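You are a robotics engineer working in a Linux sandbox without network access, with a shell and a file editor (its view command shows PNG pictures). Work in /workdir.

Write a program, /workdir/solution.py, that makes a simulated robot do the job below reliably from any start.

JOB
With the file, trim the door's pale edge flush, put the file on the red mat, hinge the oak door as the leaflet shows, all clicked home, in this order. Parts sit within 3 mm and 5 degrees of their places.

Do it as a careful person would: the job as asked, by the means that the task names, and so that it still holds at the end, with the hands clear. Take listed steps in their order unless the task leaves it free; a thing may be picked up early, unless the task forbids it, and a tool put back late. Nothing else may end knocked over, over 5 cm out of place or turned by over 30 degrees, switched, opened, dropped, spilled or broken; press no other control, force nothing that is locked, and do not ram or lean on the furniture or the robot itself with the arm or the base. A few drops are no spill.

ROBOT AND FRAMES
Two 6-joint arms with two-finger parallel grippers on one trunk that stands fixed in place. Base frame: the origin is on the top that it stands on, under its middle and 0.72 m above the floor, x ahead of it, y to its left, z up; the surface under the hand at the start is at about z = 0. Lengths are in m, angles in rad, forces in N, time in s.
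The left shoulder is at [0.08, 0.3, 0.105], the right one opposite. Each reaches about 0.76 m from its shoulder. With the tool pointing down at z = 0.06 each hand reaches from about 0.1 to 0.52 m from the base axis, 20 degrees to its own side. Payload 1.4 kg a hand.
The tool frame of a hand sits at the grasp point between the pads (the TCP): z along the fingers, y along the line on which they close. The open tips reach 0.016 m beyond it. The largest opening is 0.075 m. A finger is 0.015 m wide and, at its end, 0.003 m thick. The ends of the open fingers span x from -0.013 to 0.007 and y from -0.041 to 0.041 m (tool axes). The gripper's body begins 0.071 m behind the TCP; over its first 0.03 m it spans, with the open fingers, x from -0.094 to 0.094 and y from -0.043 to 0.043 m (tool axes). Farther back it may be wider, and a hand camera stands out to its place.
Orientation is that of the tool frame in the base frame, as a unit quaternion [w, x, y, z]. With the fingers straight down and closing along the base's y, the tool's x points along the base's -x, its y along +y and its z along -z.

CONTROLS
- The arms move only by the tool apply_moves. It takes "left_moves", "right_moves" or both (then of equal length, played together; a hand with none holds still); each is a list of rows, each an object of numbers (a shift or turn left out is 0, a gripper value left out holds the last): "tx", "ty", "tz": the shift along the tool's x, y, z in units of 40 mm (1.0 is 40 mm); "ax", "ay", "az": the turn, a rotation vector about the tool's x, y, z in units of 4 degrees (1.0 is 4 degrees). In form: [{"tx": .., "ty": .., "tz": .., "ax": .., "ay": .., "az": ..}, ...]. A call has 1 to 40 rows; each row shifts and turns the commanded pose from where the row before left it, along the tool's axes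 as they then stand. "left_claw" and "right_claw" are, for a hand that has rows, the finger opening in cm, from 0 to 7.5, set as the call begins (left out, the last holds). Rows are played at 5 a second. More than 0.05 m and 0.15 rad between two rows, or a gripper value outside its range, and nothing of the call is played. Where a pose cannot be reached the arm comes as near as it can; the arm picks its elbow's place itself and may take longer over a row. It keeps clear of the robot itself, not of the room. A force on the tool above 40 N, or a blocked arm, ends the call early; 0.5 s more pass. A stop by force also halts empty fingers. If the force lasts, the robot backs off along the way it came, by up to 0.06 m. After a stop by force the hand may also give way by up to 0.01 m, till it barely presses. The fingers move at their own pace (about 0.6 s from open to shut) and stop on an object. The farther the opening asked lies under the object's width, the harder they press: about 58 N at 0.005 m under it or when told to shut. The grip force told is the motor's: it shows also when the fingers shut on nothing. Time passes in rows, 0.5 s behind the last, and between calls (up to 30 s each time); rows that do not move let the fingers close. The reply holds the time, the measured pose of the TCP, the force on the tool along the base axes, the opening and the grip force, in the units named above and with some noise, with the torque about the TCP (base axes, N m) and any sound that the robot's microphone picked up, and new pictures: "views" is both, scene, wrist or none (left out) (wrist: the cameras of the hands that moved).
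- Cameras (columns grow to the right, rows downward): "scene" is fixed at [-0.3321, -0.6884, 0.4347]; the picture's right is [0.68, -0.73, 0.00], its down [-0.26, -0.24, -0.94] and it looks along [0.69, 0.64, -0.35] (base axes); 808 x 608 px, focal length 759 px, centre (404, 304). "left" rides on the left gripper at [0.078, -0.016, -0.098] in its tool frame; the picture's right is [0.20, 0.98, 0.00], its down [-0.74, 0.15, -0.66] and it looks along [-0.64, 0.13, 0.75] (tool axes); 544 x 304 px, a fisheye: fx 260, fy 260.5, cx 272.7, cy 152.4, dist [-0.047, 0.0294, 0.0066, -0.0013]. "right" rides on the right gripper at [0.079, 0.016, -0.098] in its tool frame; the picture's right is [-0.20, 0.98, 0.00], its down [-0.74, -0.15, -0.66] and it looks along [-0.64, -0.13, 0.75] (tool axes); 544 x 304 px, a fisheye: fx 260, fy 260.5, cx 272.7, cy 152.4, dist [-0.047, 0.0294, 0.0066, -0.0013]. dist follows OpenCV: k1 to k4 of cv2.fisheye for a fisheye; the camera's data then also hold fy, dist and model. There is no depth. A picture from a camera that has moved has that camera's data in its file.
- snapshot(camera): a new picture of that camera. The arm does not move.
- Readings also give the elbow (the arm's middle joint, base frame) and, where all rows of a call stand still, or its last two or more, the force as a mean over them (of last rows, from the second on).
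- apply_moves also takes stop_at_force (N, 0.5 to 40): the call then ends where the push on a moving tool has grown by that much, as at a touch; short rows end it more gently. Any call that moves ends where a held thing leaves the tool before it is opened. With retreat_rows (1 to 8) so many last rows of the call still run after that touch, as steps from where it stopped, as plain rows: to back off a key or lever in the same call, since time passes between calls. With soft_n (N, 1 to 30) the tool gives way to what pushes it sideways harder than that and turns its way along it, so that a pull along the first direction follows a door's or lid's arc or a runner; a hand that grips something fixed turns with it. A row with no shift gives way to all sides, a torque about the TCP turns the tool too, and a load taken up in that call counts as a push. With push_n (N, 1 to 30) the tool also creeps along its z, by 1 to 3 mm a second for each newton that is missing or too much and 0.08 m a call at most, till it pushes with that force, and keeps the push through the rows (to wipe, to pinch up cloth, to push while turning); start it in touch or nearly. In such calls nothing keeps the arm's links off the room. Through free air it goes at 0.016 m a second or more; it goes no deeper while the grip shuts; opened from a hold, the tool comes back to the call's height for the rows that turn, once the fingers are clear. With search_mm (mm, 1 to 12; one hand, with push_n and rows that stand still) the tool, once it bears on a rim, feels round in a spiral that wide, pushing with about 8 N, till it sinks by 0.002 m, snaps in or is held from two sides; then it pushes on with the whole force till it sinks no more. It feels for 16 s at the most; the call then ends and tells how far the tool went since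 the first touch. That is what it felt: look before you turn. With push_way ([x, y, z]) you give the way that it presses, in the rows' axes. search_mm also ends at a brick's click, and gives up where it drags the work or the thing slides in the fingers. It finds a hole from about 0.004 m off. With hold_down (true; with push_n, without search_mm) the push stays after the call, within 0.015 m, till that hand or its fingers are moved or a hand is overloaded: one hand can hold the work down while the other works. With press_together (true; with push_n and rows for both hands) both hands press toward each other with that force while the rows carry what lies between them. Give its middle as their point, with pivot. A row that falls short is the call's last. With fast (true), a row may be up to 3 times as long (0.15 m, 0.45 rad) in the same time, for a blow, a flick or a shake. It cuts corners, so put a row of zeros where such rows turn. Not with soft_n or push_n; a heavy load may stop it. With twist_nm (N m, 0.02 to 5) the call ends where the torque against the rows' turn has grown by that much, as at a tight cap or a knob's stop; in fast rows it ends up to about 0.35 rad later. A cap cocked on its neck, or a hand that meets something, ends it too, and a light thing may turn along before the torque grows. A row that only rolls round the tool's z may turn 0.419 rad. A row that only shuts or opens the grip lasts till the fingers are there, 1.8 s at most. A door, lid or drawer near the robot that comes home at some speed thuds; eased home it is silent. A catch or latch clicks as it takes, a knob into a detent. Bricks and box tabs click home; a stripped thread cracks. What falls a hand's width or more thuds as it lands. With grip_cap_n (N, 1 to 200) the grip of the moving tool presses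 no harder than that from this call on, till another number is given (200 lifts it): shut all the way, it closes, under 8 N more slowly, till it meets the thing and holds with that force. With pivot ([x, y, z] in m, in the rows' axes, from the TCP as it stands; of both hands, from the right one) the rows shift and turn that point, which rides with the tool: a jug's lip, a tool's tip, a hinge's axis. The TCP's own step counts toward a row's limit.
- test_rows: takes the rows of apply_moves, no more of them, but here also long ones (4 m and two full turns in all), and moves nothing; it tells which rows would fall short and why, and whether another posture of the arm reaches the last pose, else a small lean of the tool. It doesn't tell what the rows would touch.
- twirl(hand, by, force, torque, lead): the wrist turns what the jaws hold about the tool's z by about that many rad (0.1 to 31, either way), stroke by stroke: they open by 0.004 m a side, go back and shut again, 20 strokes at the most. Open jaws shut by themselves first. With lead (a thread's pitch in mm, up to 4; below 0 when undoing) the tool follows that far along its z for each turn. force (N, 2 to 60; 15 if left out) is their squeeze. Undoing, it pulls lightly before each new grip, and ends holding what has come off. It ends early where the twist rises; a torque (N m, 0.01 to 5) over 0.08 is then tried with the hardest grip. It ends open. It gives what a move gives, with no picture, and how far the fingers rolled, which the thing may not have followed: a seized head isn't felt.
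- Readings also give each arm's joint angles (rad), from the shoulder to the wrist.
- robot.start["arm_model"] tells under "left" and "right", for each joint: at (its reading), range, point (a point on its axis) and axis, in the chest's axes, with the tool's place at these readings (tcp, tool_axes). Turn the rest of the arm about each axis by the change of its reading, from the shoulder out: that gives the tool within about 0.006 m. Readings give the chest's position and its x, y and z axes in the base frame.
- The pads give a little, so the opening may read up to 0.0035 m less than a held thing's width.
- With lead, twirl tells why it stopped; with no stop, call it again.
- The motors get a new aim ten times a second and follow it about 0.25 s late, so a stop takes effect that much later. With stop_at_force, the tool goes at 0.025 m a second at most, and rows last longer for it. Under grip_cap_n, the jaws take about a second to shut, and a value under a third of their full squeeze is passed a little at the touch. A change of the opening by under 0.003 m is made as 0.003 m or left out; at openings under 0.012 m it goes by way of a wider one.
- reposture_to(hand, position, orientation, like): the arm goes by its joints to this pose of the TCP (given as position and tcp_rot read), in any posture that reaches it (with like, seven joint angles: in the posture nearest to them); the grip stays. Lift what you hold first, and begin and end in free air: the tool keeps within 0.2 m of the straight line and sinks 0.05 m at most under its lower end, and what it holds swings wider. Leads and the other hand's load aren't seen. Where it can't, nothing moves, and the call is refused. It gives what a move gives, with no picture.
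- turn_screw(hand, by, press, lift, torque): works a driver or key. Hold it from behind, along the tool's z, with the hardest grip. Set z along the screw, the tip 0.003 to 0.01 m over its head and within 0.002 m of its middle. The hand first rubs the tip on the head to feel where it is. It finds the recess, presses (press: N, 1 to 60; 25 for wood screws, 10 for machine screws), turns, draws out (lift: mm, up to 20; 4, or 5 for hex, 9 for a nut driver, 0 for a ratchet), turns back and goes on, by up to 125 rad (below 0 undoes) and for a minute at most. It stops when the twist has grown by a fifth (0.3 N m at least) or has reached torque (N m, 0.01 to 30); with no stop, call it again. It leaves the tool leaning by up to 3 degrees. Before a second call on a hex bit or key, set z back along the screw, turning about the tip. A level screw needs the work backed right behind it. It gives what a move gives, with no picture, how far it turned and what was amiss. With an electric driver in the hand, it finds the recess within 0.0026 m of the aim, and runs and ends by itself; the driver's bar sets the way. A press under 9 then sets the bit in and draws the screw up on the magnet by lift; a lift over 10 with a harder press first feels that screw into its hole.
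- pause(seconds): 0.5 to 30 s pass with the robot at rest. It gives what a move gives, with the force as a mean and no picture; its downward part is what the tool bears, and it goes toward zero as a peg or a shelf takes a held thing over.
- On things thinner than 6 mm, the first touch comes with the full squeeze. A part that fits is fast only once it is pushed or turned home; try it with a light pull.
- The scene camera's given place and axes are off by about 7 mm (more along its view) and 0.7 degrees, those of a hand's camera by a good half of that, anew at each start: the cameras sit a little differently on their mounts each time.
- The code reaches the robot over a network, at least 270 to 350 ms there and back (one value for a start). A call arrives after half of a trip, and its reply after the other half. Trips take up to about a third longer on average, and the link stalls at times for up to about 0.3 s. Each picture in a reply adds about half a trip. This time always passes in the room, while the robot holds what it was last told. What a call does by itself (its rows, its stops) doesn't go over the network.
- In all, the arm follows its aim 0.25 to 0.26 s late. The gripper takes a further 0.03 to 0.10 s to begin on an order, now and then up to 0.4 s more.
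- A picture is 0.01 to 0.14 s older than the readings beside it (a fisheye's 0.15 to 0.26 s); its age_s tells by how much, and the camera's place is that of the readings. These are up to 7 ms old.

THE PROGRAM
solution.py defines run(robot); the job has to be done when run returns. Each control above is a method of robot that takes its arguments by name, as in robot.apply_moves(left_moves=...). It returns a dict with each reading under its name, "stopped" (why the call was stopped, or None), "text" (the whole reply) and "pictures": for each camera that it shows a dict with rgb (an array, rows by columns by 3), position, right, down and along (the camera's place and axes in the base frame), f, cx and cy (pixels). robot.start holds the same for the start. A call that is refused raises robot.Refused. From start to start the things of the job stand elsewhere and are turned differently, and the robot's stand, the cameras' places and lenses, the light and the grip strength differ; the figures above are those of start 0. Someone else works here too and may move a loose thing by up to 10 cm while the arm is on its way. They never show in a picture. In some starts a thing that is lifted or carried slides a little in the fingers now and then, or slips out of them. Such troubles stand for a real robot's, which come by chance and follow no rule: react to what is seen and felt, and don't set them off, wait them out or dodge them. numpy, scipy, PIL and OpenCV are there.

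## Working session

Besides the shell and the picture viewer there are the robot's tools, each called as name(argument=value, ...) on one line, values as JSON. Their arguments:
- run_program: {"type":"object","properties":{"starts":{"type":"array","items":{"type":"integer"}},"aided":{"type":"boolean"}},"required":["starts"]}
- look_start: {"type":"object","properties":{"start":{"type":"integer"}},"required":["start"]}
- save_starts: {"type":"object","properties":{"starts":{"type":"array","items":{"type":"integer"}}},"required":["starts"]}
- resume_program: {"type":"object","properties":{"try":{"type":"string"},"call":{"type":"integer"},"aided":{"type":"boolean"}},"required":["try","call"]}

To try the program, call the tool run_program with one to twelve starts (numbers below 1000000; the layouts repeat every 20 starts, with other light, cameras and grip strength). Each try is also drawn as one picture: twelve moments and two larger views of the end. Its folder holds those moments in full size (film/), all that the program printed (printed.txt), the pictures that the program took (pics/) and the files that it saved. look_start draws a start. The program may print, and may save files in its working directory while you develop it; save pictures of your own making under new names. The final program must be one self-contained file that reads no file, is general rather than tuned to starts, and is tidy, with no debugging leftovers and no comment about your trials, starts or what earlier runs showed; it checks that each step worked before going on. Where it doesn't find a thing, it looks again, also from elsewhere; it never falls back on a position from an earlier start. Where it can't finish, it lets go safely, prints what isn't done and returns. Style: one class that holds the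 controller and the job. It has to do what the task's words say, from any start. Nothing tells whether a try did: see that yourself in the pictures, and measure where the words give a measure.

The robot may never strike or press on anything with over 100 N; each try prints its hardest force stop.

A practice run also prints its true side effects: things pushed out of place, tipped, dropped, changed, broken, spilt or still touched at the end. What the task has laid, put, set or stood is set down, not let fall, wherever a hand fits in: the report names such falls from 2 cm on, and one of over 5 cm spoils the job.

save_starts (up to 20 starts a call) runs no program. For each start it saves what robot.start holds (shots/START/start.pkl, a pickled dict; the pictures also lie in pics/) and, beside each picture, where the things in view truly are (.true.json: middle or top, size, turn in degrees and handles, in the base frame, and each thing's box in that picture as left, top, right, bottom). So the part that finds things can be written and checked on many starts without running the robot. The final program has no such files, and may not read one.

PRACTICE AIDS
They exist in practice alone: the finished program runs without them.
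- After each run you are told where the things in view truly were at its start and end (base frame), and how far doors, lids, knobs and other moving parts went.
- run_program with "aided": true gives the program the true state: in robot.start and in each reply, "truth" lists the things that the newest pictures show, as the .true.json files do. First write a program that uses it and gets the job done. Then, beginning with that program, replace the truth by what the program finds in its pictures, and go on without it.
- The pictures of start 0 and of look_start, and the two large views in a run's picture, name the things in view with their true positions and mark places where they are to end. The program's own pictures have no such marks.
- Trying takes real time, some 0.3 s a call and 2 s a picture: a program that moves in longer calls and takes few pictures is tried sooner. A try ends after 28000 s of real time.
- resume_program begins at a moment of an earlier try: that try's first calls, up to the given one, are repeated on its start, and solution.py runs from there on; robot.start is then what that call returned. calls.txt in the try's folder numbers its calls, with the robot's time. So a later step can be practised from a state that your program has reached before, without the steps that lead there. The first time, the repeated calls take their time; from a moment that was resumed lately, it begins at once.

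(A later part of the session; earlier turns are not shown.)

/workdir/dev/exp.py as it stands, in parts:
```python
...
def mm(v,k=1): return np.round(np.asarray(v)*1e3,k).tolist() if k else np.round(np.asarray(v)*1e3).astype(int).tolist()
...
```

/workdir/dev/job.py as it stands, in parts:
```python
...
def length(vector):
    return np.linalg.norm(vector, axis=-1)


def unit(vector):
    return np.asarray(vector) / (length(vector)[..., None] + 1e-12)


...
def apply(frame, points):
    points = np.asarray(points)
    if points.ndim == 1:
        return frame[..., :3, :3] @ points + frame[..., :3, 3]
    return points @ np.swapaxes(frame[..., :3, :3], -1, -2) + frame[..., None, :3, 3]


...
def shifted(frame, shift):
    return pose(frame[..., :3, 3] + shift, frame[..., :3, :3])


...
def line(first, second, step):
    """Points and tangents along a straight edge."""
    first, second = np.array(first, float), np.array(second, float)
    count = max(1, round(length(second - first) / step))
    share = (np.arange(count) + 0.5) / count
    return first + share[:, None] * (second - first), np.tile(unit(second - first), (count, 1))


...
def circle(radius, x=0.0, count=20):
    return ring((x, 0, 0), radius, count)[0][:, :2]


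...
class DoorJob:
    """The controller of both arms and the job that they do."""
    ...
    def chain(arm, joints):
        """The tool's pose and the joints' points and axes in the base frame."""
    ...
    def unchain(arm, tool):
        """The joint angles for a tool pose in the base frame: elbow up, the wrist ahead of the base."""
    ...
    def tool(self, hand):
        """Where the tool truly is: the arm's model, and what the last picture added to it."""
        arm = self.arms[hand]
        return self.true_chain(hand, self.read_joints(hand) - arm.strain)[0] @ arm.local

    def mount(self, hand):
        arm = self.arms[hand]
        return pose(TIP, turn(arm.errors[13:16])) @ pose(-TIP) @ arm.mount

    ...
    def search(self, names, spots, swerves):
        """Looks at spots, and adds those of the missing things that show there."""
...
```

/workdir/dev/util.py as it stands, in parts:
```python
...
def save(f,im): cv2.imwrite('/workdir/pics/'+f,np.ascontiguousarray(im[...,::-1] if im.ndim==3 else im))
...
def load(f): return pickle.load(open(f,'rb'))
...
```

run_program(starts=[120,121,122,123,124,125,126,127,128,129,130,131], aided=true)

```text
start 120: the program ran to its end; ended at 293 s after 844 calls; force stops 0; side effects: none; picture: runs/030_start120/film.png
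truly, at the start (base frame, m): file middle [0.319, -0.325, 0.028], turned 30.0 degrees; small oak door middle [0.269, -0.02, 0.041], turned -90.0 degrees; red mat top [0.319, -0.325, 0.021], turned -90.0 degrees; cup hinge middle [0.225, 0.215, 0.023], turned -90.0 degrees; cup hinge middle [0.225, 0.315, 0.023], turned -90.0 degrees; expanding pin middle [0.319, 0.19, 0.017], turned -90.0 degrees; expanding pin middle [0.319, 0.235, 0.017], turned -90.0 degrees; arm cover middle [0.394, 0.215, 0.019], turned -90.0 degrees; expanding pin middle [0.293, 0.443, 0.011], turned -4.0 degrees; expanding pin middle [0.233, 0.477, 0.006], turned 176.0 degrees; arm cover middle [0.394, 0.265, 0.019], turned -90.0 degrees; hinge leaflet middle [0.594, -0.245, 0.133], turned -90.0 degrees; press leaflet middle [0.594, 0.205, 0.133], turned -90.0 degrees; door job board middle [0.319, -0.02, 0.021], turned -90.0 degrees; rough pine batten middle [0.81, -0.382, 0.014], turned 90.0 degrees
truly, at the end (base frame, m): file middle [0.319, -0.325, 0.028], turned 30.0 degrees; small oak door middle [0.269, -0.02, 0.041], turned -90.0 degrees; red mat top [0.319, -0.325, 0.021], turned -90.0 degrees; cup hinge middle [0.225, 0.215, 0.023], turned -90.0 degrees; cup hinge middle [0.225, 0.315, 0.023], turned -90.0 degrees; expanding pin middle [0.319, 0.19, 0.017], turned -90.0 degrees; expanding pin middle [0.319, 0.235, 0.017], turned -90.0 degrees; arm cover middle [0.394, 0.215, 0.019], turned -90.0 degrees; expanding pin middle [0.293, 0.443, 0.011], turned -4.0 degrees; expanding pin middle [0.233, 0.477, 0.006], turned 176.0 degrees; arm cover middle [0.394, 0.265, 0.019], turned -90.0 degrees; press leaflet middle [0.594, 0.205, 0.133], turned -90.0 degrees; door job board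 middle [0.319, -0.02, 0.021], turned -90.0 degrees; hinge leaflet middle [0.594, -0.245, 0.133], turned -90.0 degrees
842

start 121: the program ran to its end; ended at 284 s after 776 calls; force stops 0; side effects: none; picture: runs/030_start121/film.png
truly, at the start (base frame, m): file middle [0.319, -0.325, 0.028], turned 30.0 degrees; small oak door middle [0.269, -0.02, 0.041], turned -90.0 degrees; red mat top [0.319, -0.325, 0.021], turned -90.0 degrees; cup hinge middle [0.225, 0.215, 0.023], turned -90.0 degrees; cup hinge middle [0.225, 0.315, 0.023], turned -90.0 degrees; expanding pin middle [0.133, 0.229, 0.011], turned -127.0 degrees; expanding pin middle [0.319, 0.235, 0.017], turned -90.0 degrees; arm cover middle [0.394, 0.215, 0.019], turned -90.0 degrees; expanding pin middle [0.319, 0.28, 0.017], turned -90.0 degrees; expanding pin middle [0.319, 0.325, 0.017], turned -90.0 degrees; arm cover middle [0.394, 0.265, 0.019], turned -90.0 degrees; hinge leaflet middle [0.594, -0.245, 0.133], turned -90.0 degrees; press leaflet middle [0.594, 0.205, 0.133], turned -90.0 degrees; door job board middle [0.319, -0.02, 0.021], turned -90.0 degrees; rough pine batten middle [0.81, -0.382, 0.014], turned 90.0 degrees; white spirit bottle middle [0.76, -0.04, 0.122], turned 70.0 degrees
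truly, at the end (base frame, m): file middle [0.319, -0.325, 0.028], turned 30.0 degrees; small oak door middle [0.269, -0.02, 0.041], turned -90.0 degrees; red mat top [0.319, -0.325, 0.021], turned -90.0 degrees; cup hinge middle [0.225, 0.215, 0.023], turned -90.0 degrees; cup hinge middle [0.225, 0.315, 0.023], turned -90.0 degrees; expanding pin middle [0.133, 0.229, 0.011], turned -127.0 degrees; expanding pin middle [0.319, 0.235, 0.017], turned -90.0 degrees; arm cover middle [0.394, 0.215, 0.019], turned -90.0 degrees; expanding pin middle [0.319, 0.28, 0.017], turned -90.0 degrees; expanding pin middle [0.319, 0.325, 0.017], turned -90.0 degrees; arm cover middle [0.394, 0.265, 0.019], turned -90.0 degrees; press leaflet middle [0.594, 0.205, 0.133], turned -90.0 degrees; door job board middle [0.319, -0.02, 0.021], turned -90.0 degrees; hinge leaflet middle [0.594, -0.245, 0.133], turned -90.0 degrees
774

start 122: the program ran to its end; ended at 280 s after 773 calls; force stops 0; side effects: none; picture: runs/030_start122/film.png
truly, at the start (base frame, m): file middle [0.369, -0.225, 0.028], turned 30.0 degrees; small oak door middle [0.319, 0.08, 0.041], turned -90.0 degrees; red mat top [0.369, -0.225, 0.021], turned -90.0 degrees; cup hinge middle [0.275, 0.315, 0.023], turned -90.0 degrees; cup hinge middle [0.275, 0.415, 0.023], turned -90.0 degrees; expanding pin middle [0.369, 0.523, 0.011], turned -108.0 degrees; expanding pin middle [0.369, 0.335, 0.017], turned -90.0 degrees; arm cover middle [0.444, 0.315, 0.019], turned -90.0 degrees; expanding pin middle [0.183, 0.47, 0.011], turned 4.0 degrees; expanding pin middle [0.369, 0.425, 0.017], turned -90.0 degrees; arm cover middle [0.444, 0.365, 0.019], turned -90.0 degrees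; press leaflet middle [0.644, 0.305, 0.133], turned -90.0 degrees; door job board middle [0.369, 0.08, 0.021], turned -90.0 degrees; hinge leaflet middle [0.644, -0.145, 0.133], turned -90.0 degrees
truly, at the end (base frame, m): file middle [0.369, -0.225, 0.028], turned 30.0 degrees; small oak door middle [0.319, 0.08, 0.041], turned -90.0 degrees; red mat top [0.369, -0.225, 0.021], turned -90.0 degrees; cup hinge middle [0.275, 0.315, 0.023], turned -90.0 degrees; cup hinge middle [0.275, 0.415, 0.023], turned -90.0 degrees; expanding pin middle [0.369, 0.523, 0.011], turned -108.0 degrees; expanding pin middle [0.369, 0.335, 0.017], turned -90.0 degrees; arm cover middle [0.444, 0.315, 0.019], turned -90.0 degrees; expanding pin middle [0.183, 0.47, 0.011], turned 4.0 degrees; expanding pin middle [0.369, 0.425, 0.017], turned -90.0 degrees; arm cover middle [0.444, 0.365, 0.019], turned -90.0 degrees; door job board middle [0.369, 0.08, 0.021], turned -90.0 degrees; press leaflet middle [0.644, 0.305, 0.133], turned -90.0 degrees
771

start 123: the program ran to its end; ended at 270 s after 841 calls; force stops 0; side effects: none; picture: runs/030_start123/film.png
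truly, at the start (base frame, m): file middle [0.319, -0.325, 0.028], turned 30.0 degrees; small oak door middle [0.269, -0.02, 0.041], turned -90.0 degrees; red mat top [0.319, -0.325, 0.021], turned -90.0 degrees; cup hinge middle [0.225, 0.215, 0.023], turned -90.0 degrees; cup hinge middle [0.225, 0.315, 0.023], turned -90.0 degrees; expanding pin middle [0.319, 0.19, 0.017], turned -90.0 degrees; expanding pin middle [0.319, 0.235, 0.017], turned -90.0 degrees; arm cover middle [0.394, 0.215, 0.019], turned -90.0 degrees; expanding pin middle [0.319, 0.28, 0.017], turned -90.0 degrees; expanding pin middle [0.353, 0.465, 0.006], turned 162.0 degrees; arm cover middle [0.394, 0.265, 0.019], turned -90.0 degrees; hinge leaflet middle [0.594, -0.245, 0.133], turned -90.0 degrees; press leaflet middle [0.594, 0.205, 0.133], turned -90.0 degrees; door job board middle [0.319, -0.02, 0.021], turned -90.0 degrees; rough pine batten middle [0.81, -0.382, 0.014], turned 90.0 degrees
truly, at the end (base frame, m): file middle [0.319, -0.325, 0.028], turned 30.0 degrees; small oak door middle [0.269, -0.02, 0.041], turned -90.0 degrees; red mat top [0.319, -0.325, 0.021], turned -90.0 degrees; cup hinge middle [0.225, 0.215, 0.023], turned -90.0 degrees; cup hinge middle [0.225, 0.315, 0.023], turned -90.0 degrees; expanding pin middle [0.319, 0.19, 0.017], turned -90.0 degrees; expanding pin middle [0.319, 0.235, 0.017], turned -90.0 degrees; arm cover middle [0.394, 0.215, 0.019], turned -90.0 degrees; expanding pin middle [0.319, 0.28, 0.017], turned -90.0 degrees; expanding pin middle [0.353, 0.465, 0.006], turned 162.0 degrees; arm cover middle [0.394, 0.265, 0.019], turned -90.0 degrees; press leaflet middle [0.594, 0.205, 0.133], turned -90.0 degrees; door job board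 middle [0.319, -0.02, 0.021], turned -90.0 degrees; hinge leaflet middle [0.594, -0.245, 0.133], turned -90.0 degrees
839

start 124: the program ran to its end; ended at 280 s after 797 calls; force stops 0; side effects: none; picture: runs/030_start124/film.png
truly, at the start (base frame, m): file middle [0.369, -0.275, 0.028], turned 30.0 degrees; small oak door middle [0.319, 0.03, 0.041], turned -90.0 degrees; red mat top [0.369, -0.275, 0.021], turned -90.0 degrees; cup hinge middle [0.275, 0.265, 0.023], turned -90.0 degrees; cup hinge middle [0.275, 0.365, 0.023], turned -90.0 degrees; expanding pin middle [0.369, 0.24, 0.017], turned -90.0 degrees; expanding pin middle [0.259, 0.508, 0.006], turned 177.0 degrees; arm cover middle [0.444, 0.265, 0.019], turned -90.0 degrees; expanding pin middle [0.181, 0.47, 0.011], turned -90.0 degrees; expanding pin middle [0.136, 0.253, 0.006], turned 108.0 degrees; arm cover middle [0.444, 0.315, 0.019], turned -90.0 degrees; press leaflet middle [0.644, 0.255, 0.133], turned -90.0 degrees; hinge leaflet middle [0.644, -0.195, 0.133], turned -90.0 degrees; door job board middle [0.369, 0.03, 0.021], turned -90.0 degrees
truly, at the end (base frame, m): file middle [0.369, -0.275, 0.028], turned 30.0 degrees; small oak door middle [0.319, 0.03, 0.041], turned -90.0 degrees; red mat top [0.369, -0.275, 0.021], turned -90.0 degrees; cup hinge middle [0.275, 0.265, 0.023], turned -90.0 degrees; cup hinge middle [0.275, 0.365, 0.023], turned -90.0 degrees; expanding pin middle [0.369, 0.24, 0.017], turned -90.0 degrees; expanding pin middle [0.259, 0.508, 0.006], turned 177.0 degrees; arm cover middle [0.444, 0.265, 0.019], turned -90.0 degrees; expanding pin middle [0.181, 0.47, 0.011], turned -90.0 degrees; expanding pin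 middle [0.136, 0.253, 0.006], turned 108.0 degrees; arm cover middle [0.444, 0.315, 0.019], turned -90.0 degrees; door job board middle [0.369, 0.03, 0.021], turned -90.0 degrees; press leaflet middle [0.644, 0.255, 0.133], turned -90.0 degrees; hinge leaflet middle [0.644, -0.195, 0.133], turned -90.0 degrees
795

start 125: the program ran to its end; ended at 267 s after 797 calls; force stops 0; side effects: none; picture: runs/030_start125/film.png
truly, at the start (base frame, m): file middle [0.369, -0.225, 0.028], turned 30.0 degrees; small oak door middle [0.319, 0.08, 0.041], turned -90.0 degrees; red mat top [0.369, -0.225, 0.021], turned -90.0 degrees; cup hinge middle [0.275, 0.315, 0.023], turned -90.0 degrees; cup hinge middle [0.192, 0.442, 0.02], turned -135.0 degrees; expanding pin middle [0.369, 0.29, 0.017], turned -90.0 degrees; arm cover middle [0.444, 0.315, 0.019], turned -90.0 degrees; expanding pin middle [0.369, 0.38, 0.017], turned -90.0 degrees; expanding pin middle [0.29, 0.523, 0.011], turned 70.0 degrees; arm cover middle [0.444, 0.365, 0.019], turned -90.0 degrees; press leaflet middle [0.644, 0.305, 0.133], turned -90.0 degrees; door job board middle [0.369, 0.08, 0.021], turned -90.0 degrees; hinge leaflet middle [0.644, -0.145, 0.133], turned -90.0 degrees
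truly, at the end (base frame, m): file middle [0.369, -0.225, 0.028], turned 30.0 degrees; small oak door middle [0.319, 0.08, 0.041], turned -90.0 degrees; red mat top [0.369, -0.225, 0.021], turned -90.0 degrees; cup hinge middle [0.275, 0.315, 0.023], turned -90.0 degrees; cup hinge middle [0.192, 0.442, 0.02], turned -135.0 degrees; expanding pin middle [0.369, 0.29, 0.017], turned -90.0 degrees; arm cover middle [0.444, 0.315, 0.019], turned -90.0 degrees; expanding pin middle [0.369, 0.38, 0.017], turned -90.0 degrees; expanding pin middle [0.29, 0.523, 0.011], turned 70.0 degrees; arm cover middle [0.444, 0.365, 0.019], turned -90.0 degrees; door job board middle [0.369, 0.08, 0.021], turned -90.0 degrees; press leaflet middle [0.644, 0.305, 0.133], turned -90.0 degrees
795

start 126: the program ran to its end; ended at 301 s after 807 calls; force stops 0; side effects: none; picture: runs/030_start126/film.png
truly, at the start (base frame, m): file middle [0.369, -0.275, 0.028], turned 30.0 degrees; small oak door middle [0.319, 0.03, 0.041], turned -90.0 degrees; red mat top [0.369, -0.275, 0.021], turned -90.0 degrees; cup hinge middle [0.275, 0.265, 0.023], turned -90.0 degrees; cup hinge middle [0.275, 0.365, 0.023], turned -90.0 degrees; expanding pin middle [0.369, 0.24, 0.017], turned -90.0 degrees; expanding pin middle [0.369, 0.285, 0.017], turned -90.0 degrees; arm cover middle [0.444, 0.265, 0.019], turned -90.0 degrees; expanding pin middle [0.369, 0.33, 0.017], turned -90.0 degrees; expanding pin middle [0.369, 0.375, 0.017], turned -90.0 degrees; arm cover middle [0.444, 0.315, 0.019], turned -90.0 degrees; press leaflet middle [0.644, 0.255, 0.133], turned -90.0 degrees; hinge leaflet middle [0.644, -0.195, 0.133], turned -90.0 degrees; door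 job board middle [0.369, 0.03, 0.021], turned -90.0 degrees
truly, at the end (base frame, m): file middle [0.369, -0.275, 0.028], turned 30.0 degrees; small oak door middle [0.319, 0.03, 0.041], turned -90.0 degrees; red mat top [0.369, -0.275, 0.021], turned -90.0 degrees; cup hinge middle [0.275, 0.265, 0.023], turned -90.0 degrees; cup hinge middle [0.275, 0.365, 0.023], turned -90.0 degrees; expanding pin middle [0.369, 0.24, 0.017], turned -90.0 degrees; expanding pin middle [0.369, 0.285, 0.017], turned -90.0 degrees; arm cover middle [0.444, 0.265, 0.019], turned -90.0 degrees; expanding pin middle [0.369, 0.33, 0.017], turned -90.0 degrees; expanding pin middle [0.369, 0.375, 0.017], turned -90.0 degrees; arm cover middle [0.444, 0.315, 0.019], turned -90.0 degrees; door job board middle [0.369, 0.03, 0.021], turned -90.0 degrees; press leaflet middle [0.644, 0.255, 0.133], turned -90.0 degrees
805

start 127: the program ran to its end; ended at 298 s after 789 calls; force stops 0; side effects: none; picture: runs/030_start127/film.png
truly, at the start (base frame, m): file middle [0.319, -0.225, 0.028], turned 30.0 degrees; small oak door middle [0.269, 0.08, 0.041], turned -90.0 degrees; red mat top [0.319, -0.225, 0.021], turned -90.0 degrees; cup hinge middle [0.225, 0.315, 0.023], turned -90.0 degrees; cup hinge middle [0.144, 0.437, 0.016], turned -76.0 degrees; expanding pin middle [0.319, 0.29, 0.017], turned -90.0 degrees; expanding pin middle [0.319, 0.335, 0.017], turned -90.0 degrees; arm cover middle [0.394, 0.315, 0.019], turned -90.0 degrees; expanding pin middle [0.319, 0.38, 0.017], turned -90.0 degrees; expanding pin middle [0.319, 0.425, 0.017], turned -90.0 degrees; arm cover middle [0.394, 0.365, 0.019], turned -90.0 degrees; press leaflet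 middle [0.594, 0.305, 0.133], turned -90.0 degrees; hinge leaflet middle [0.594, -0.145, 0.133], turned -90.0 degrees; door job board middle [0.319, 0.08, 0.021], turned -90.0 degrees; rough pine batten middle [0.81, -0.282, 0.014], turned 90.0 degrees; white spirit bottle middle [0.76, 0.06, 0.122], turned 70.0 degrees
truly, at the end (base frame, m): file middle [0.319, -0.225, 0.028], turned 30.0 degrees; small oak door middle [0.269, 0.08, 0.041], turned -90.0 degrees; red mat top [0.319, -0.225, 0.021], turned -90.0 degrees; cup hinge middle [0.225, 0.315, 0.023], turned -90.0 degrees; cup hinge middle [0.144, 0.437, 0.016], turned -76.0 degrees; expanding pin middle [0.319, 0.29, 0.017], turned -90.0 degrees; expanding pin middle [0.319, 0.335, 0.017], turned -90.0 degrees; arm cover middle [0.394, 0.315, 0.019], turned -90.0 degrees; expanding pin middle [0.319, 0.38, 0.017], turned -90.0 degrees; expanding pin middle [0.319, 0.425, 0.017], turned -90.0 degrees; arm cover middle [0.394, 0.365, 0.019], turned -90.0 degrees; door job board middle [0.319, 0.08, 0.021], turned -90.0 degrees; press leaflet middle [0.594, 0.305, 0.133], turned -90.0 degrees; hinge leaflet middle [0.594, -0.145, 0.133], turned -90.0 degrees
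787

start 128: the program ran to its end; ended at 320 s after 874 calls; force stops 0; side effects: none; picture: runs/030_start128/film.png
truly, at the start (base frame, m): file middle [0.369, -0.375, 0.028], turned 30.0 degrees; small oak door middle [0.319, -0.07, 0.041], turned -90.0 degrees; red mat top [0.369, -0.375, 0.021], turned -90.0 degrees; cup hinge middle [0.275, 0.165, 0.023], turned -90.0 degrees; cup hinge middle [0.275, 0.265, 0.023], turned -90.0 degrees; expanding pin middle [0.369, 0.14, 0.017], turned -90.0 degrees; expanding pin middle [0.143, 0.086, 0.006], turned -105.0 degrees; arm cover middle [0.444, 0.165, 0.019], turned -90.0 degrees; expanding pin middle [0.303, 0.37, 0.011], turned 162.0 degrees; expanding pin middle [0.369, 0.275, 0.017], turned -90.0 degrees; arm cover middle [0.444, 0.215, 0.019], turned -90.0 degrees; hinge leaflet middle [0.644, -0.295, 0.133], turned -90.0 degrees; door job board middle [0.369, -0.07, 0.021], turned -90.0 degrees; press leaflet middle [0.644, 0.155, 0.133], turned -90.0 degrees
truly, at the end (base frame, m): file middle [0.369, -0.375, 0.028], turned 30.0 degrees; small oak door middle [0.319, -0.07, 0.041], turned -90.0 degrees; red mat top [0.369, -0.375, 0.021], turned -90.0 degrees; cup hinge middle [0.275, 0.165, 0.023], turned -90.0 degrees; cup hinge middle [0.275, 0.265, 0.023], turned -90.0 degrees; expanding pin middle [0.369, 0.14, 0.017], turned -90.0 degrees; expanding pin middle [0.143, 0.086, 0.006], turned -105.0 degrees; arm cover middle [0.444, 0.165, 0.019], turned -90.0 degrees; expanding pin middle [0.303, 0.37, 0.011], turned 162.0 degrees; expanding pin middle [0.369, 0.275, 0.017], turned -90.0 degrees; arm cover middle [0.444, 0.215, 0.019], turned -90.0 degrees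; press leaflet middle [0.644, 0.155, 0.133], turned -90.0 degrees; door job board middle [0.369, -0.07, 0.021], turned -90.0 degrees; hinge leaflet middle [0.644, -0.295, 0.133], turned -90.0 degrees
872

start 129: the program ran to its end; ended at 330 s after 912 calls; force stops 0; side effects: none; picture: runs/030_start129/film.png
truly, at the start (base frame, m): file middle [0.319, -0.325, 0.028], turned 30.0 degrees; small oak door middle [0.269, -0.02, 0.041], turned -90.0 degrees; red mat top [0.319, -0.325, 0.021], turned -90.0 degrees; cup hinge middle [0.225, 0.215, 0.023], turned -90.0 degrees; cup hinge middle [0.225, 0.315, 0.023], turned -90.0 degrees; expanding pin middle [0.319, 0.19, 0.017], turned -90.0 degrees; expanding pin middle [0.132, 0.203, 0.011], turned -113.0 degrees; arm cover middle [0.394, 0.215, 0.019], turned -90.0 degrees; expanding pin middle [0.319, 0.28, 0.017], turned -90.0 degrees; expanding pin middle [0.347, 0.42, 0.011], turned -37.0 degrees; arm cover middle [0.394, 0.265, 0.019], turned -90.0 degrees; hinge leaflet middle [0.594, -0.245, 0.133], turned -90.0 degrees; press leaflet middle [0.594, 0.205, 0.133], turned -90.0 degrees; door job board middle [0.319, -0.02, 0.021], turned -90.0 degrees; rough pine batten middle [0.81, -0.382, 0.014], turned 90.0 degrees
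truly, at the end (base frame, m): file middle [0.319, -0.325, 0.028], turned 30.0 degrees; small oak door middle [0.269, -0.02, 0.041], turned -90.0 degrees; red mat top [0.319, -0.325, 0.021], turned -90.0 degrees; cup hinge middle [0.225, 0.215, 0.023], turned -90.0 degrees; cup hinge middle [0.225, 0.315, 0.023], turned -90.0 degrees; expanding pin middle [0.319, 0.19, 0.017], turned -90.0 degrees; expanding pin middle [0.132, 0.203, 0.011], turned -113.0 degrees; arm cover middle [0.394, 0.215, 0.019], turned -90.0 degrees; expanding pin middle [0.319, 0.28, 0.017], turned -90.0 degrees; expanding pin middle [0.347, 0.42, 0.011], turned -37.0 degrees; arm cover middle [0.394, 0.265, 0.019], turned -90.0 degrees; hinge leaflet middle [0.594, -0.245, 0.133], turned -90.0 degrees; door job board middle [0.319, -0.02, 0.021], turned -90.0 degrees; press leaflet middle [0.594, 0.205, 0.133], turned -90.0 degrees
910

start 130: the program ran to its end; ended at 297 s after 710 calls; force stops 0; side effects: none; picture: runs/030_start130/film.png
truly, at the start (base frame, m): file middle [0.369, -0.175, 0.028], turned 30.0 degrees; small oak door middle [0.319, 0.13, 0.041], turned -90.0 degrees; red mat top [0.369, -0.175, 0.021], turned -90.0 degrees; cup hinge middle [0.275, 0.365, 0.023], turned -90.0 degrees; cup hinge middle [0.325, 0.555, 0.02], turned -159.0 degrees; expanding pin middle [0.184, 0.066, 0.011], turned 33.0 degrees; expanding pin middle [0.369, 0.385, 0.017], turned -90.0 degrees; arm cover middle [0.18, 0.38, 0.011], turned -89.0 degrees; expanding pin middle [0.178, 0.348, 0.006], turned 83.0 degrees; expanding pin middle [0.257, 0.476, 0.017], turned 138.0 degrees; arm cover middle [0.178, 0.441, 0.011], turned 84.0 degrees; hinge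 leaflet middle [0.644, -0.095, 0.133], turned -90.0 degrees; door job board middle [0.369, 0.13, 0.021], turned -90.0 degrees
truly, at the end (base frame, m): file middle [0.369, -0.175, 0.028], turned 30.0 degrees; small oak door middle [0.319, 0.13, 0.041], turned -90.0 degrees; red mat top [0.369, -0.175, 0.021], turned -90.0 degrees; cup hinge middle [0.275, 0.365, 0.023], turned -90.0 degrees; cup hinge middle [0.325, 0.555, 0.02], turned -159.0 degrees; expanding pin middle [0.184, 0.066, 0.011], turned 33.0 degrees; expanding pin middle [0.369, 0.385, 0.017], turned -90.0 degrees; arm cover middle [0.18, 0.38, 0.011], turned -89.0 degrees; expanding pin middle [0.178, 0.348, 0.006], turned 83.0 degrees; expanding pin middle [0.257, 0.476, 0.017], turned 138.0 degrees; arm cover middle [0.178, 0.441, 0.011], turned 84.0 degrees; door job board middle [0.369, 0.13, 0.021], turned -90.0 degrees; hinge leaflet middle [0.644, -0.095, 0.133], turned -90.0 degrees; press leaflet middle [0.644, 0.355, 0.133], turned -90.0 degrees
708

start 131: the program ran to its end; ended at 266 s after 746 calls; force stops 0; side effects: none; picture: runs/030_start131/film.png
truly, at the start (base frame, m): file middle [0.369, -0.375, 0.028], turned 30.0 degrees; small oak door middle [0.319, -0.07, 0.041], turned -90.0 degrees; red mat top [0.369, -0.375, 0.021], turned -90.0 degrees; cup hinge middle [0.275, 0.165, 0.023], turned -90.0 degrees; cup hinge middle [0.275, 0.265, 0.023], turned -90.0 degrees; expanding pin middle [0.139, 0.227, 0.006], turned -86.0 degrees; expanding pin middle [0.369, 0.185, 0.017], turned -90.0 degrees; arm cover middle [0.444, 0.165, 0.019], turned -90.0 degrees; expanding pin middle [0.369, 0.23, 0.017], turned -90.0 degrees; expanding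 pin middle [0.369, 0.275, 0.017], turned -90.0 degrees; arm cover middle [0.444, 0.215, 0.019], turned -90.0 degrees; hinge leaflet middle [0.644, -0.295, 0.133], turned -90.0 degrees; door job board middle [0.369, -0.07, 0.021], turned -90.0 degrees; press leaflet middle [0.644, 0.155, 0.133], turned -90.0 degrees
truly, at the end (base frame, m): file middle [0.369, -0.375, 0.028], turned 30.0 degrees; small oak door middle [0.319, -0.07, 0.041], turned -90.0 degrees; red mat top [0.369, -0.375, 0.021], turned -90.0 degrees; cup hinge middle [0.275, 0.165, 0.023], turned -90.0 degrees; cup hinge middle [0.275, 0.265, 0.023], turned -90.0 degrees; expanding pin middle [0.139, 0.227, 0.006], turned -86.0 degrees; expanding pin middle [0.369, 0.185, 0.017], turned -90.0 degrees; arm cover middle [0.444, 0.165, 0.019], turned -90.0 degrees; expanding pin middle [0.369, 0.23, 0.017], turned -90.0 degrees; expanding pin middle [0.369, 0.275, 0.017], turned -90.0 degrees; arm cover middle [0.444, 0.215, 0.019], turned -90.0 degrees; door job board middle [0.369, -0.07, 0.021], turned -90.0 degrees; hinge leaflet middle [0.644, -0.295, 0.133], turned -90.0 degrees
744
```

```bash
cd /workdir/dev; cat > t61.py <<'E'
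from exp import *
import collections
D=[]; why=collections.Counter()
for d in sorted(glob.glob('/workdir/runs/030_*')):
    out,arms,reading=load(d+'/probes.pkl')
    for h,mode,claw,P,text in out:
        m=re.search(r'fall short: row ([\d, ]+) \(row (\d+): ([^;]*); short by ([\d.]+) m and ([\d.]+)',text)
        if not m:
            why[text[:40]]+=1; D.append(Record(h=h,mode=mode,claw=claw,T=P[-1],hit=False,line=P[6:])); continue
        k=int(m[2]); why[m[3][:50],k>6]+=1
        if k>6 and 'meet' in m[3]:
            way=unit(P[k,:3,3]-P[k-1,:3,3]); D.append(Record(h=h,mode=mode,claw=claw,T=shifted(P[k],-way*min(float(m[4]),.007)),hit=True,why=m[3],short=float(m[4]),line=P[6:k]))
pickle.dump((D,arms),open('probes30.pkl','wb'))
for k,v in why.most_common(12): print(v,k)
print(collections.Counter((r.mode,r.hit) for r in D)); print(np.percentile([r.short for r in D if r.hit],[5,25,50,75,95]))
a=arms['left']; print(mm(a.points),a.axes,mm(a.tool[:3,3]),a.tool[:3,:3],mm(a.mount[:3,3]))
E
python t61.py
```

```text
6763 ("the arm would meet the robot's body", True)
1652 every row is in reach
873 ("the arm would meet the robot's body", False)
352 ('the arm would meet the other arm', True)
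2 ('the arm would meet the other arm', False)
Counter({('own', True): 5104, ('pole', True): 1260, ('own', False): 894, ('other', True): 751, ('pole', False): 461, ('other', False): 297})
[0.   0.01 0.01 0.01 0.01]
[[60.2, 299.9, 64.1], [80.2, 299.9, 105.0], [80.2, 299.8, 369.0], [20.2, 299.9, 614.0], [-19.3, 299.9, 687.9], [20.2, 264.5, 688.0]] [[ 0.  0. -1.]
 [-0.  1.  0.]
 [-0.  1.  0.]
 [-0.  1.  0.]
 [-1. -0.  0.]
 [-0.  1. -0.]] [64.2, 133.5, 687.9] [[ 1.  0.  0.]
 [ 0.  0. -1.]
 [-0.  1.  0.]] [78.8, -16.7, -96.8]
```

```bash
cd /workdir/dev; cat > t62.py <<'E'
from exp import *
from scipy.optimize import least_squares
D,arms=load('probes30.pkl'); M=np.diag([1,-1,1,1.])
def data(mode,hand='left'):
    L=[r for r in D if r.mode==mode and r.hit and r.h==hand and 'body' in r.why]
    T=np.array([shifted(r.line[-1],.0035*unit(r.line[-1,:3,3]-r.line[-2,:3,3])) for r in L if len(r.line)>1]); c=np.array([r.claw for r in L if len(r.line)>1])
    return T,c
def dist(P,c,z0,z1): return length(P-np.stack(np.broadcast_arrays(c[0],c[1],np.clip(P[...,2],z0,z1)),-1))
if __name__=='__main__':
  for mode,c0,top in (('pole',(0,0),.6),('own',(.06,.3),.085)):
    T,claw=data(mode); print(mode,len(T)); R=np.random.default_rng(0)
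    S=np.array([[0,0,0,.07],[0,.02,-.03,.08],[0,-.02,-.03,.08],[-.06,0,-.09,.1],[-.045,0,-.15,.1],[-.045,0,-.2,.1],[.078,-.016,-.1,.11],[-.02,.03,-.09,.1],[-.02,-.03,-.09,.1],[-.03,0,-.04,.08]])
    def f(x,k=False):
        s=x[3:].reshape(-1,4); d=dist(apply(T,s[:,:3]),x[:2],0,x[2])-s[:,3]
        return d.argmin(1) if k else d.min(1)
    x=np.r_[c0,top,S.ravel()]
    for it in range(3):
        o=least_squares(lambda y:np.r_[f(y),.01*(y-x)],x,loss='soft_l1',f_scale=.003,max_nfev=40); x=o.x
    r=f(x); k=f(x,True); print('c',mm(x[:3]),'res',mm(np.percentile(r,[.5,2,10,50,90,98,99.5])))
    for i,s in enumerate(x[3:].reshape(-1,4)): print(mm(s,0),(k==i).sum(),mm(r[k==i].std()) if (k==i).any() else '',[mm(r[(k==i)&(claw==c)].mean()) for c in set(claw) if ((k==i)&(claw==c)).sum()>3])
    np.save(f'sph_{mode}.npy',x)
E
OMP_NUM_THREADS=1 python t62.py
```

```text
pole 661
c [33.8, 3.8, 600.0] res [-34.3, -25.1, -11.9, 0.1, 11.5, 31.6, 47.8]
[-1, -36, -1, 31] 164 9.6 [-1.6]
[-9, 28, 5, 35] 38 5.1 [-0.6]
[-11, -75, -129, 21] 82 7.5 [0.1]
[941, -611, 1370, 1626] 17 22.3 [6.9]
[42, -5, -141, 35] 127 11.5 [0.8]
[-68, -47, -106, 23] 99 8.7 [0.4]
[72, 35, 73, 25] 3 0.0 []
[-69, 3, -98, 23] 49 8.8 [1.3]
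[-255, -32, -23, 128] 55 26.6 [3.2]
[-23, 51, -40, 42] 27 7.2 [0.6]
own 5081
c [54.8, 299.0, 102.6] res [-42.0, -23.1, -12.0, 0.0, 11.8, 19.9, 25.6]
[3, 0, -357, 73] 0  []
[64, 91, 14, 19] 299 8.5 [-0.2, 1.6, 0.8]
[83, -24, -64, 69] 838 9.0 [-0.4, 0.8, 0.9]
[-60, 0, -90, 100] 0  []
[614, 1728, -396, 1732] 529 12.5 [1.6, -3.6, -1.1]
[-148, 0, -108, 140] 227 11.8 [-3.2, 3.8, -2.8]
[94, -18, -107, 75] 738 7.4 [0.6, -0.1, 0.0]
[-27, 0, -62, 119] 1862 8.7 [-3.7, 8.6, 1.8]
[580, -4010, 558, 3953] 588 19.2 [-3.7, -3.2, -3.9]
[-30, 0, -40, 80] 0  []
```

```bash
cd /workdir/dev; cat > t63.py <<'E'
from t62 import *
L=[r for r in D if r.mode=='own' and r.hit]
print(np.unique([r.short for r in L],return_counts=True))
T,claw=data('own'); v=T[:,:3,3]-(.06,.3,0); r=length(v[:,:2]); b=np.degrees(np.arctan2(v[:,1],v[:,0]))
yaw=(np.degrees(np.arctan2(-T[:,0,1],T[:,1,1]))-b+180)%360-180; p=np.degrees(np.arcsin(-T[:,2,0])); s=np.degrees(np.arcsin(T[:,2,1]))
ok=(abs(s)<.1)&(v[:,2]<.05)
print('rel yaw across, pitch down: median r (spread)')
for p0 in range(-50,50,10):
    print(p0+5,end=': ')
    for y0 in range(-180,180,20):
        m=ok&(p>p0)&(p<p0+10)&(yaw>y0)&(yaw<y0+20); print('%3d/%-2d'%(np.median(r[m])*1e3,r[m].std()*1e3) if m.sum()>2 else '      ',end=' ')
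    print()
print('    ',*['%6d'%(y+10) for y in range(-180,180,20)])
E
python t63.py; python -c "import jax" ; python -c "import torch"; python -c "import sklearn"; python -c "import mujoco"
```

```text
(array([0.  , 0.  , 0.01, 0.01, 0.01, 0.01, 0.01, 0.01, 0.01]), array([239, 836, 718, 764, 992, 630, 562, 353,  10]))
rel yaw across, pitch down: median r (spread)
-45:        211/30 155/37 134/31 106/25  92/21  92/12                              64/23  78/25 113/26 127/24 169/24               
-35:               176/29 134/30 106/14  99/20  99/11  96/9  106/8   85/8   78/20  78/24  92/21 134/25 134/23 148/28               
-25:               162/32 120/25 109/30  99/17 106/6  113/6  106/8  106/10  85/17 106/23 106/22 127/19 127/16 155/26               
-15:               152/20 127/18 113/11 113/10 113/8  127/6  127/7  109/8   89/16  85/18  99/17 127/18 134/21 141/14               
-5:               145/10 141/19 113/17 106/15 113/13 141/7  148/6  127/11  95/18  92/15 106/12 113/11 127/12 148/16               
5:               141/3  131/14 113/14 117/12 120/11 155/10 169/7  148/13  99/13 110/15 117/13 120/8  120/15 138/14               
15:                      134/14 117/16 120/13 134/11 162/12 187/6  172/17 120/13 113/12 127/13 113/9  127/12                      
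25:                      120/11 127/30 120/17 131/11 166/15 204/4  176/11 127/12 127/13 120/10 113/9  113/12                      
35:                             127/11 120/13 134/22 190/27 208/9  200/12 134/28 127/13 120/10 110/17                             
45:                                    113/13 152/24 176/31 204/18 201/24 169/29 134/13 127/4                                     
       -170   -150   -130   -110    -90    -70    -50    -30    -10     10     30     50     70     90    110    130    150    170Traceback (most recent call last):
  File "<string>", line 1, in <module>
    import jax
ModuleNotFoundError: No module named 'jax'
Traceback (most recent call last):
  File "<string>", line 1, in <module>
    import torch
ModuleNotFoundError: No module named 'torch'
Traceback (most recent call last):
  File "<string>", line 1, in <module>
    import sklearn
ModuleNotFoundError: No module named 'sklearn'
```

```bash
cd /workdir/dev; sed -i 's/min(float(m\[4\]),.007)/float(m[4])/' t61.py; python t61.py >/dev/null; python - <<'E'
import re
s=open('t62.py').read()
s=s.replace("T=np.array([shifted(r.line[-1],.0035*unit(r.line[-1,:3,3]-r.line[-2,:3,3])) for r in L if len(r.line)>1])","T=np.array([r.T for r in L if len(r.line)>1])")
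open('t62.py','w').write(s)
E
cat > t64.py <<'E'
from t62 import *
T,claw=data('own'); arm=arms['left']; q=DoorJob.unchain(arm,T); _,pts,ax=DoorJob.chain(arm,q)
im=np.full((900,1800,3),255,np.uint8)
def col(t): return tuple(int(c) for c in cv2.applyColorMap(np.uint8([[np.clip(t,0,1)*255]]),cv2.COLORMAP_JET)[0,0][::-1])
for k,(name,P) in enumerate((('tip',apply(T,TIP)),('cam',apply(T,arm.mount[:3,3])),('body',apply(T,np.array([-.045,0,-.09]))))):
    v=P-(.06,.3,0)
    for a,c in zip(v,claw):
        if a[2]<.045 or k: cv2.circle(im,(int(300+600*k-a[1]*1500),int(380-a[0]*1500)),1,col(a[2]/(.045 if k==0 else .2)),-1)
        cv2.circle(im,(int(600*k+20+length(a[:2])*2000),int(890-a[2]*1800)),1,col(c/.08),-1)
    cv2.putText(im,name,(600*k+10,20),0,.6,(0,0,0)); cv2.circle(im,(300+600*k,380),150,(0,0,0)); 
    for r in (0,.05,.1,.15): cv2.line(im,(int(600*k+20+r*2000),450),(int(600*k+20+r*2000),890),(0,0,0))
    for z in (0,.05,.1,.15,.2): cv2.line(im,(600*k+20,int(890-z*1800)),(600*k+400,int(890-z*1800)),(0,0,0))
save('a.png',im)
E
python t64.py
```

```text
(no output)
```

View /workdir/pics/a.png

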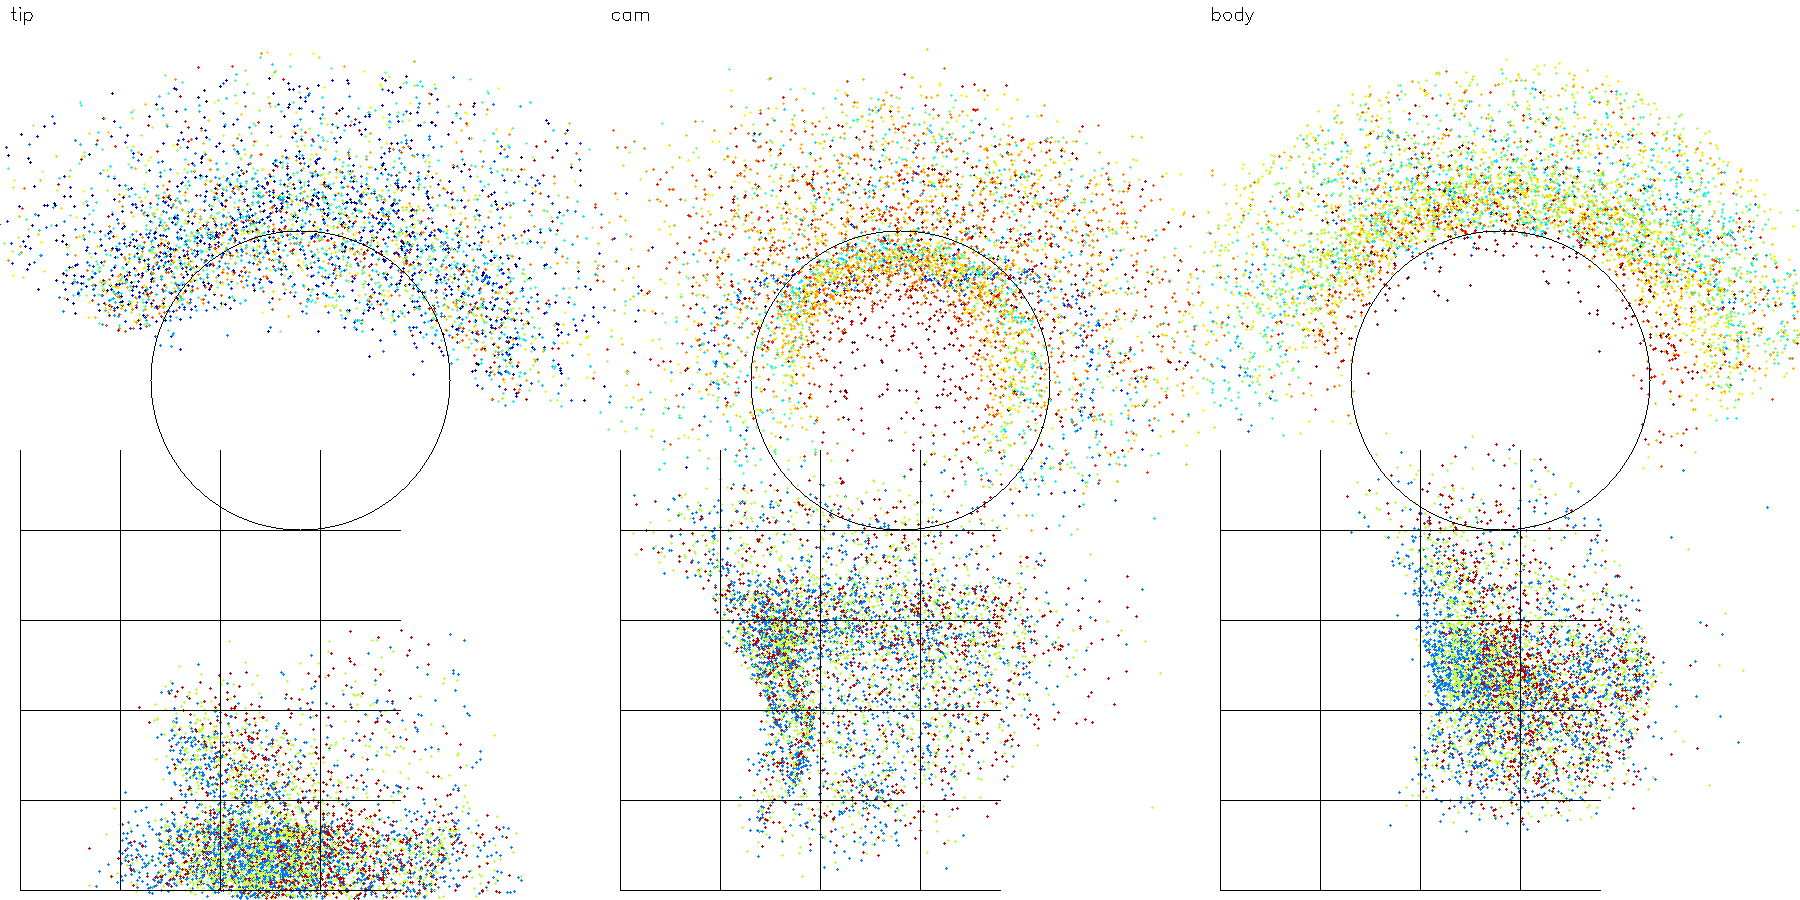

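```bash
cd /workdir/dev; cat > t65.py <<'E'
from t62 import *
T,claw=data('own'); T=shifted(T,np.array([-.06,-.3,0])); R=np.random.default_rng(0)
def obst(P,o):
    a=length(P-np.clip(P[...,2:],o[0],o[1])*EZ-o[2]*EX)
    b=length(np.maximum(np.abs(P-(o[3],0,0))-np.abs(o[4:7]),0))+o[7]
    return a,b
def pts(S,F,T,claw):
    P=[apply(T,S[:,:3])]+[apply(T,(F[:,:3]+claw[:,None,None]/2*EY)*(1,s,1)) for s in (1,-1)]
    return np.concatenate(P,1),np.r_[S[:,3],F[:,3],F[:,3]]
S=np.array([[.1,-.016,-.11,.065],[.06,-.016,-.11,.065],[-.075,0,-.09,.075],[-.045,0,-.13,.09],[-.045,0,-.19,.09],[-.01,0,-.09,.08],[-.045,.02,-.09,.08],[-.045,-.02,-.09,.08]])
F=np.array([[0,0,.01,.06],[-.01,.005,-.02,.065],[-.045,.01,-.05,.07],[-.08,.01,-.07,.06],[0,.01,-.06,.06]])
o=np.array([0,.085,0,0,.02,.07,.002,.03]); n=S.size
def f(x,k=False):
    P,r=pts(x[8:8+n].reshape(-1,4),x[8+n:].reshape(-1,4),T,claw); a,b=obst(P,x[:8]); d=np.concatenate([a-r,b-r],1)
    return d.argmin(1) if k else d.min(1)
x0=x=np.r_[o,S.ravel(),F.ravel()]
for it in range(3): x=least_squares(lambda y:np.r_[f(y),.1*(y-x0)],x,loss='soft_l1',f_scale=.002,max_nfev=30).x
r=f(x); k=f(x,True); print('o',mm(x[:8]),'res',mm(np.percentile(r,[.5,2,10,50,90,98,99.5]))); N=len(S)+2*len(F)
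A=np.vstack([x[8:8+n].reshape(-1,4)]+[x[8+n:].reshape(-1,4)]*2)
for i,s in enumerate(A): print(mm(s,0),(k==i).sum(),(k==i+N).sum(),mm(r[k%N==i].std()) if (k%N==i).any() else '')
np.save('sph.npy',x)
E
OMP_NUM_THREADS=1 python t65.py
```

```text
o [101.4, 101.2, 1.4, 3.3, 9.5, 83.0, 48.0, 38.2] res [-15.5, -10.1, -4.9, 0.0, 4.6, 13.6, 46.5]
[91, -24, -65, 62] 569 104 10.5
[90, -18, -111, 77] 619 205 4.4
[-75, 0, -90, 75] 0 0 
[-50, 0, -130, 95] 9 6 2.2
[-47, 0, -165, 98] 30 0 1.2
[-1, 43, -76, 68] 216 7 2.8
[-32, 0, -81, 108] 155 24 3.0
[-81, -30, -77, 84] 41 86 13.3
[-1, -1, 1, 76] 74 323 4.9
[3, 10, -30, 73] 153 160 5.7
[-38, -6, -57, 99] 123 185 3.3
[-85, 21, -61, 73] 62 101 4.0
[0, 20, -58, 74] 398 97 2.9
[-1, -1, 1, 76] 55 232 14.8
[3, 10, -30, 73] 86 119 6.3
[-38, -6, -57, 99] 125 143 7.0
[-85, 21, -61, 73] 42 70 7.2
[0, 20, -58, 74] 376 86 10.0
```

```bash
cd /workdir/dev; cat > t66.py <<'E'
from exp import *
from scipy.optimize import least_squares
D,arms=load('probes30.pkl'); M=np.diag([1,-1,1,1.])
L=[r for r in D if r.hit and 'body' in r.why and len(r.line)>1]
T=np.array([r.T if r.h=='left' else M@r.T@M for r in L]); claw=np.array([r.claw for r in L]); mode=np.array([r.mode for r in L])
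def pts(S,F,T,claw):
    P=[apply(T,S[:,:3])]+[apply(T,(F[:,:3]+claw[:,None,None]/2*EY)*(1,s,1)) for s in (1,-1)]
    return np.concatenate(P,1),np.r_[S[:,3],F[:,3],F[:,3]]
def obst(P,o):
    Q=np.stack([P[...,0]-.06,np.abs(P[...,1])-.3,P[...,2]],-1)
    box=lambda Q,c,h:length(np.maximum(np.abs(Q-c)-np.abs(h),0))
    a=box(Q,(o[0],0,0),o[1:4])
    b=box(Q,(o[4],0,0),o[5:8])+o[8]
    c=np.hypot(P[...,0]-o[9],P[...,1])+o[10]
    d=np.hypot(np.maximum(np.hypot(Q[...,0],Q[...,1])-o[11],0),np.maximum(Q[...,2]-o[12],0))+o[13]
    return a,b,c,d
S=np.array([[.09,-.024,-.065,.04],[.09,-.018,-.11,.05],[-.05,0,-.13,.07],[-.047,0,-.17,.07],[-.032,0,-.081,.08],[-.0,.043,-.076,.045],[-.0,-.043,-.076,.045],[-.08,.04,-.076,.045],[-.08,-.04,-.076,.045]])
F=np.array([[0,0,.01,.04],[0,.01,-.03,.045],[-.038,0,-.057,.06],[-.085,.02,-.061,.045],[0,.02,-.058,.045]])
o=np.array([0,.02,.02,.12,.003,.02,.09,.02,.01,0,0,.025,.11,0]); n=S.size; m=len(o)
def f(x,k=False,T=T,claw=claw):
    P,r=pts(x[m:m+n].reshape(-1,4),x[m+n:].reshape(-1,4),T,claw); d=np.concatenate([a-r for a in obst(P,x[:m])],1)
    return d.argmin(1) if k else d.min(1)
if __name__=='__main__':
  x0=x=np.r_[o,S.ravel(),F.ravel()]
  for it in range(3): x=least_squares(lambda y:np.r_[f(y,False,T[it%2::2],claw[it%2::2]),.07*(y-x0)],x,loss='soft_l1',f_scale=.002,max_nfev=20).x
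  r=f(x); k=f(x,True); print('o',mm(x[:m])); N=len(S)+2*len(F)
  for md in set(mode): print(md,mm(np.percentile(r[mode==md],[.5,2,10,50,90,98,99.5])))
  A=np.vstack([x[m:m+n].reshape(-1,4)]+[x[m+n:].reshape(-1,4)]*2)
  for i,s in enumerate(A): print(mm(s,0),[int((k==i+N*c).sum()) for c in range(4)],mm(r[k%N==i].std()) if (k%N==i).any() else '')
  np.save('sph.npy',x)
E
time OMP_NUM_THREADS=1 python t66.py
```

```text
o [4.9, 24.9, 40.9, 116.5, 7.1, 0.0, 77.4, 44.0, -20.0, 41.3, 2.3, 9.8, 111.9, -36.1]
own [-21.8, -16.9, -7.7, -0.1, 5.6, 12.3, 25.0]
pole [-22.5, -19.1, -9.6, 0.2, 12.6, 28.4, 41.8]
other [-19.8, -16.0, -8.1, 1.1, 7.1, 13.6, 20.4]
[94, -26, -71, 15] [89, 115, 15, 474] 8.7
[87, -18, -110, 30] [155, 184, 175, 545] 7.6
[-14, 6, -206, 30] [0, 0, 141, 8] 11.9
[-89, 1, -122, 16] [0, 1, 56, 0] 8.1
[-18, 1, -25, 39] [2, 92, 90, 1] 7.2
[-1, 52, -79, 14] [56, 17, 4, 196] 4.4
[-18, -49, -92, 15] [22, 4, 75, 82] 7.3
[-52, 39, -144, 19] [7, 5, 55, 26] 15.1
[-80, -48, -74, 19] [13, 78, 78, 49] 7.6
[-6, -3, -1, 29] [29, 333, 42, 164] 7.8
[6, 12, -26, 19] [36, 167, 19, 109] 4.3
[-47, 29, -47, 17] [29, 146, 7, 115] 5.9
[-92, 23, -60, 19] [15, 126, 33, 63] 7.9
[10, 33, -57, 12] [76, 80, 10, 279] 4.8
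[-6, -3, -1, 29] [22, 314, 88, 102] 7.1
[6, 12, -26, 19] [22, 153, 118, 67] 4.9
[-47, 29, -47, 17] [29, 123, 95, 112] 7.6
[-92, 23, -60, 19] [18, 80, 67, 34] 7.7
[10, 33, -57, 12] [60, 83, 83, 276] 5.5
real	0m25.238s
user	0m22.343s
sys	0m2.875s
```

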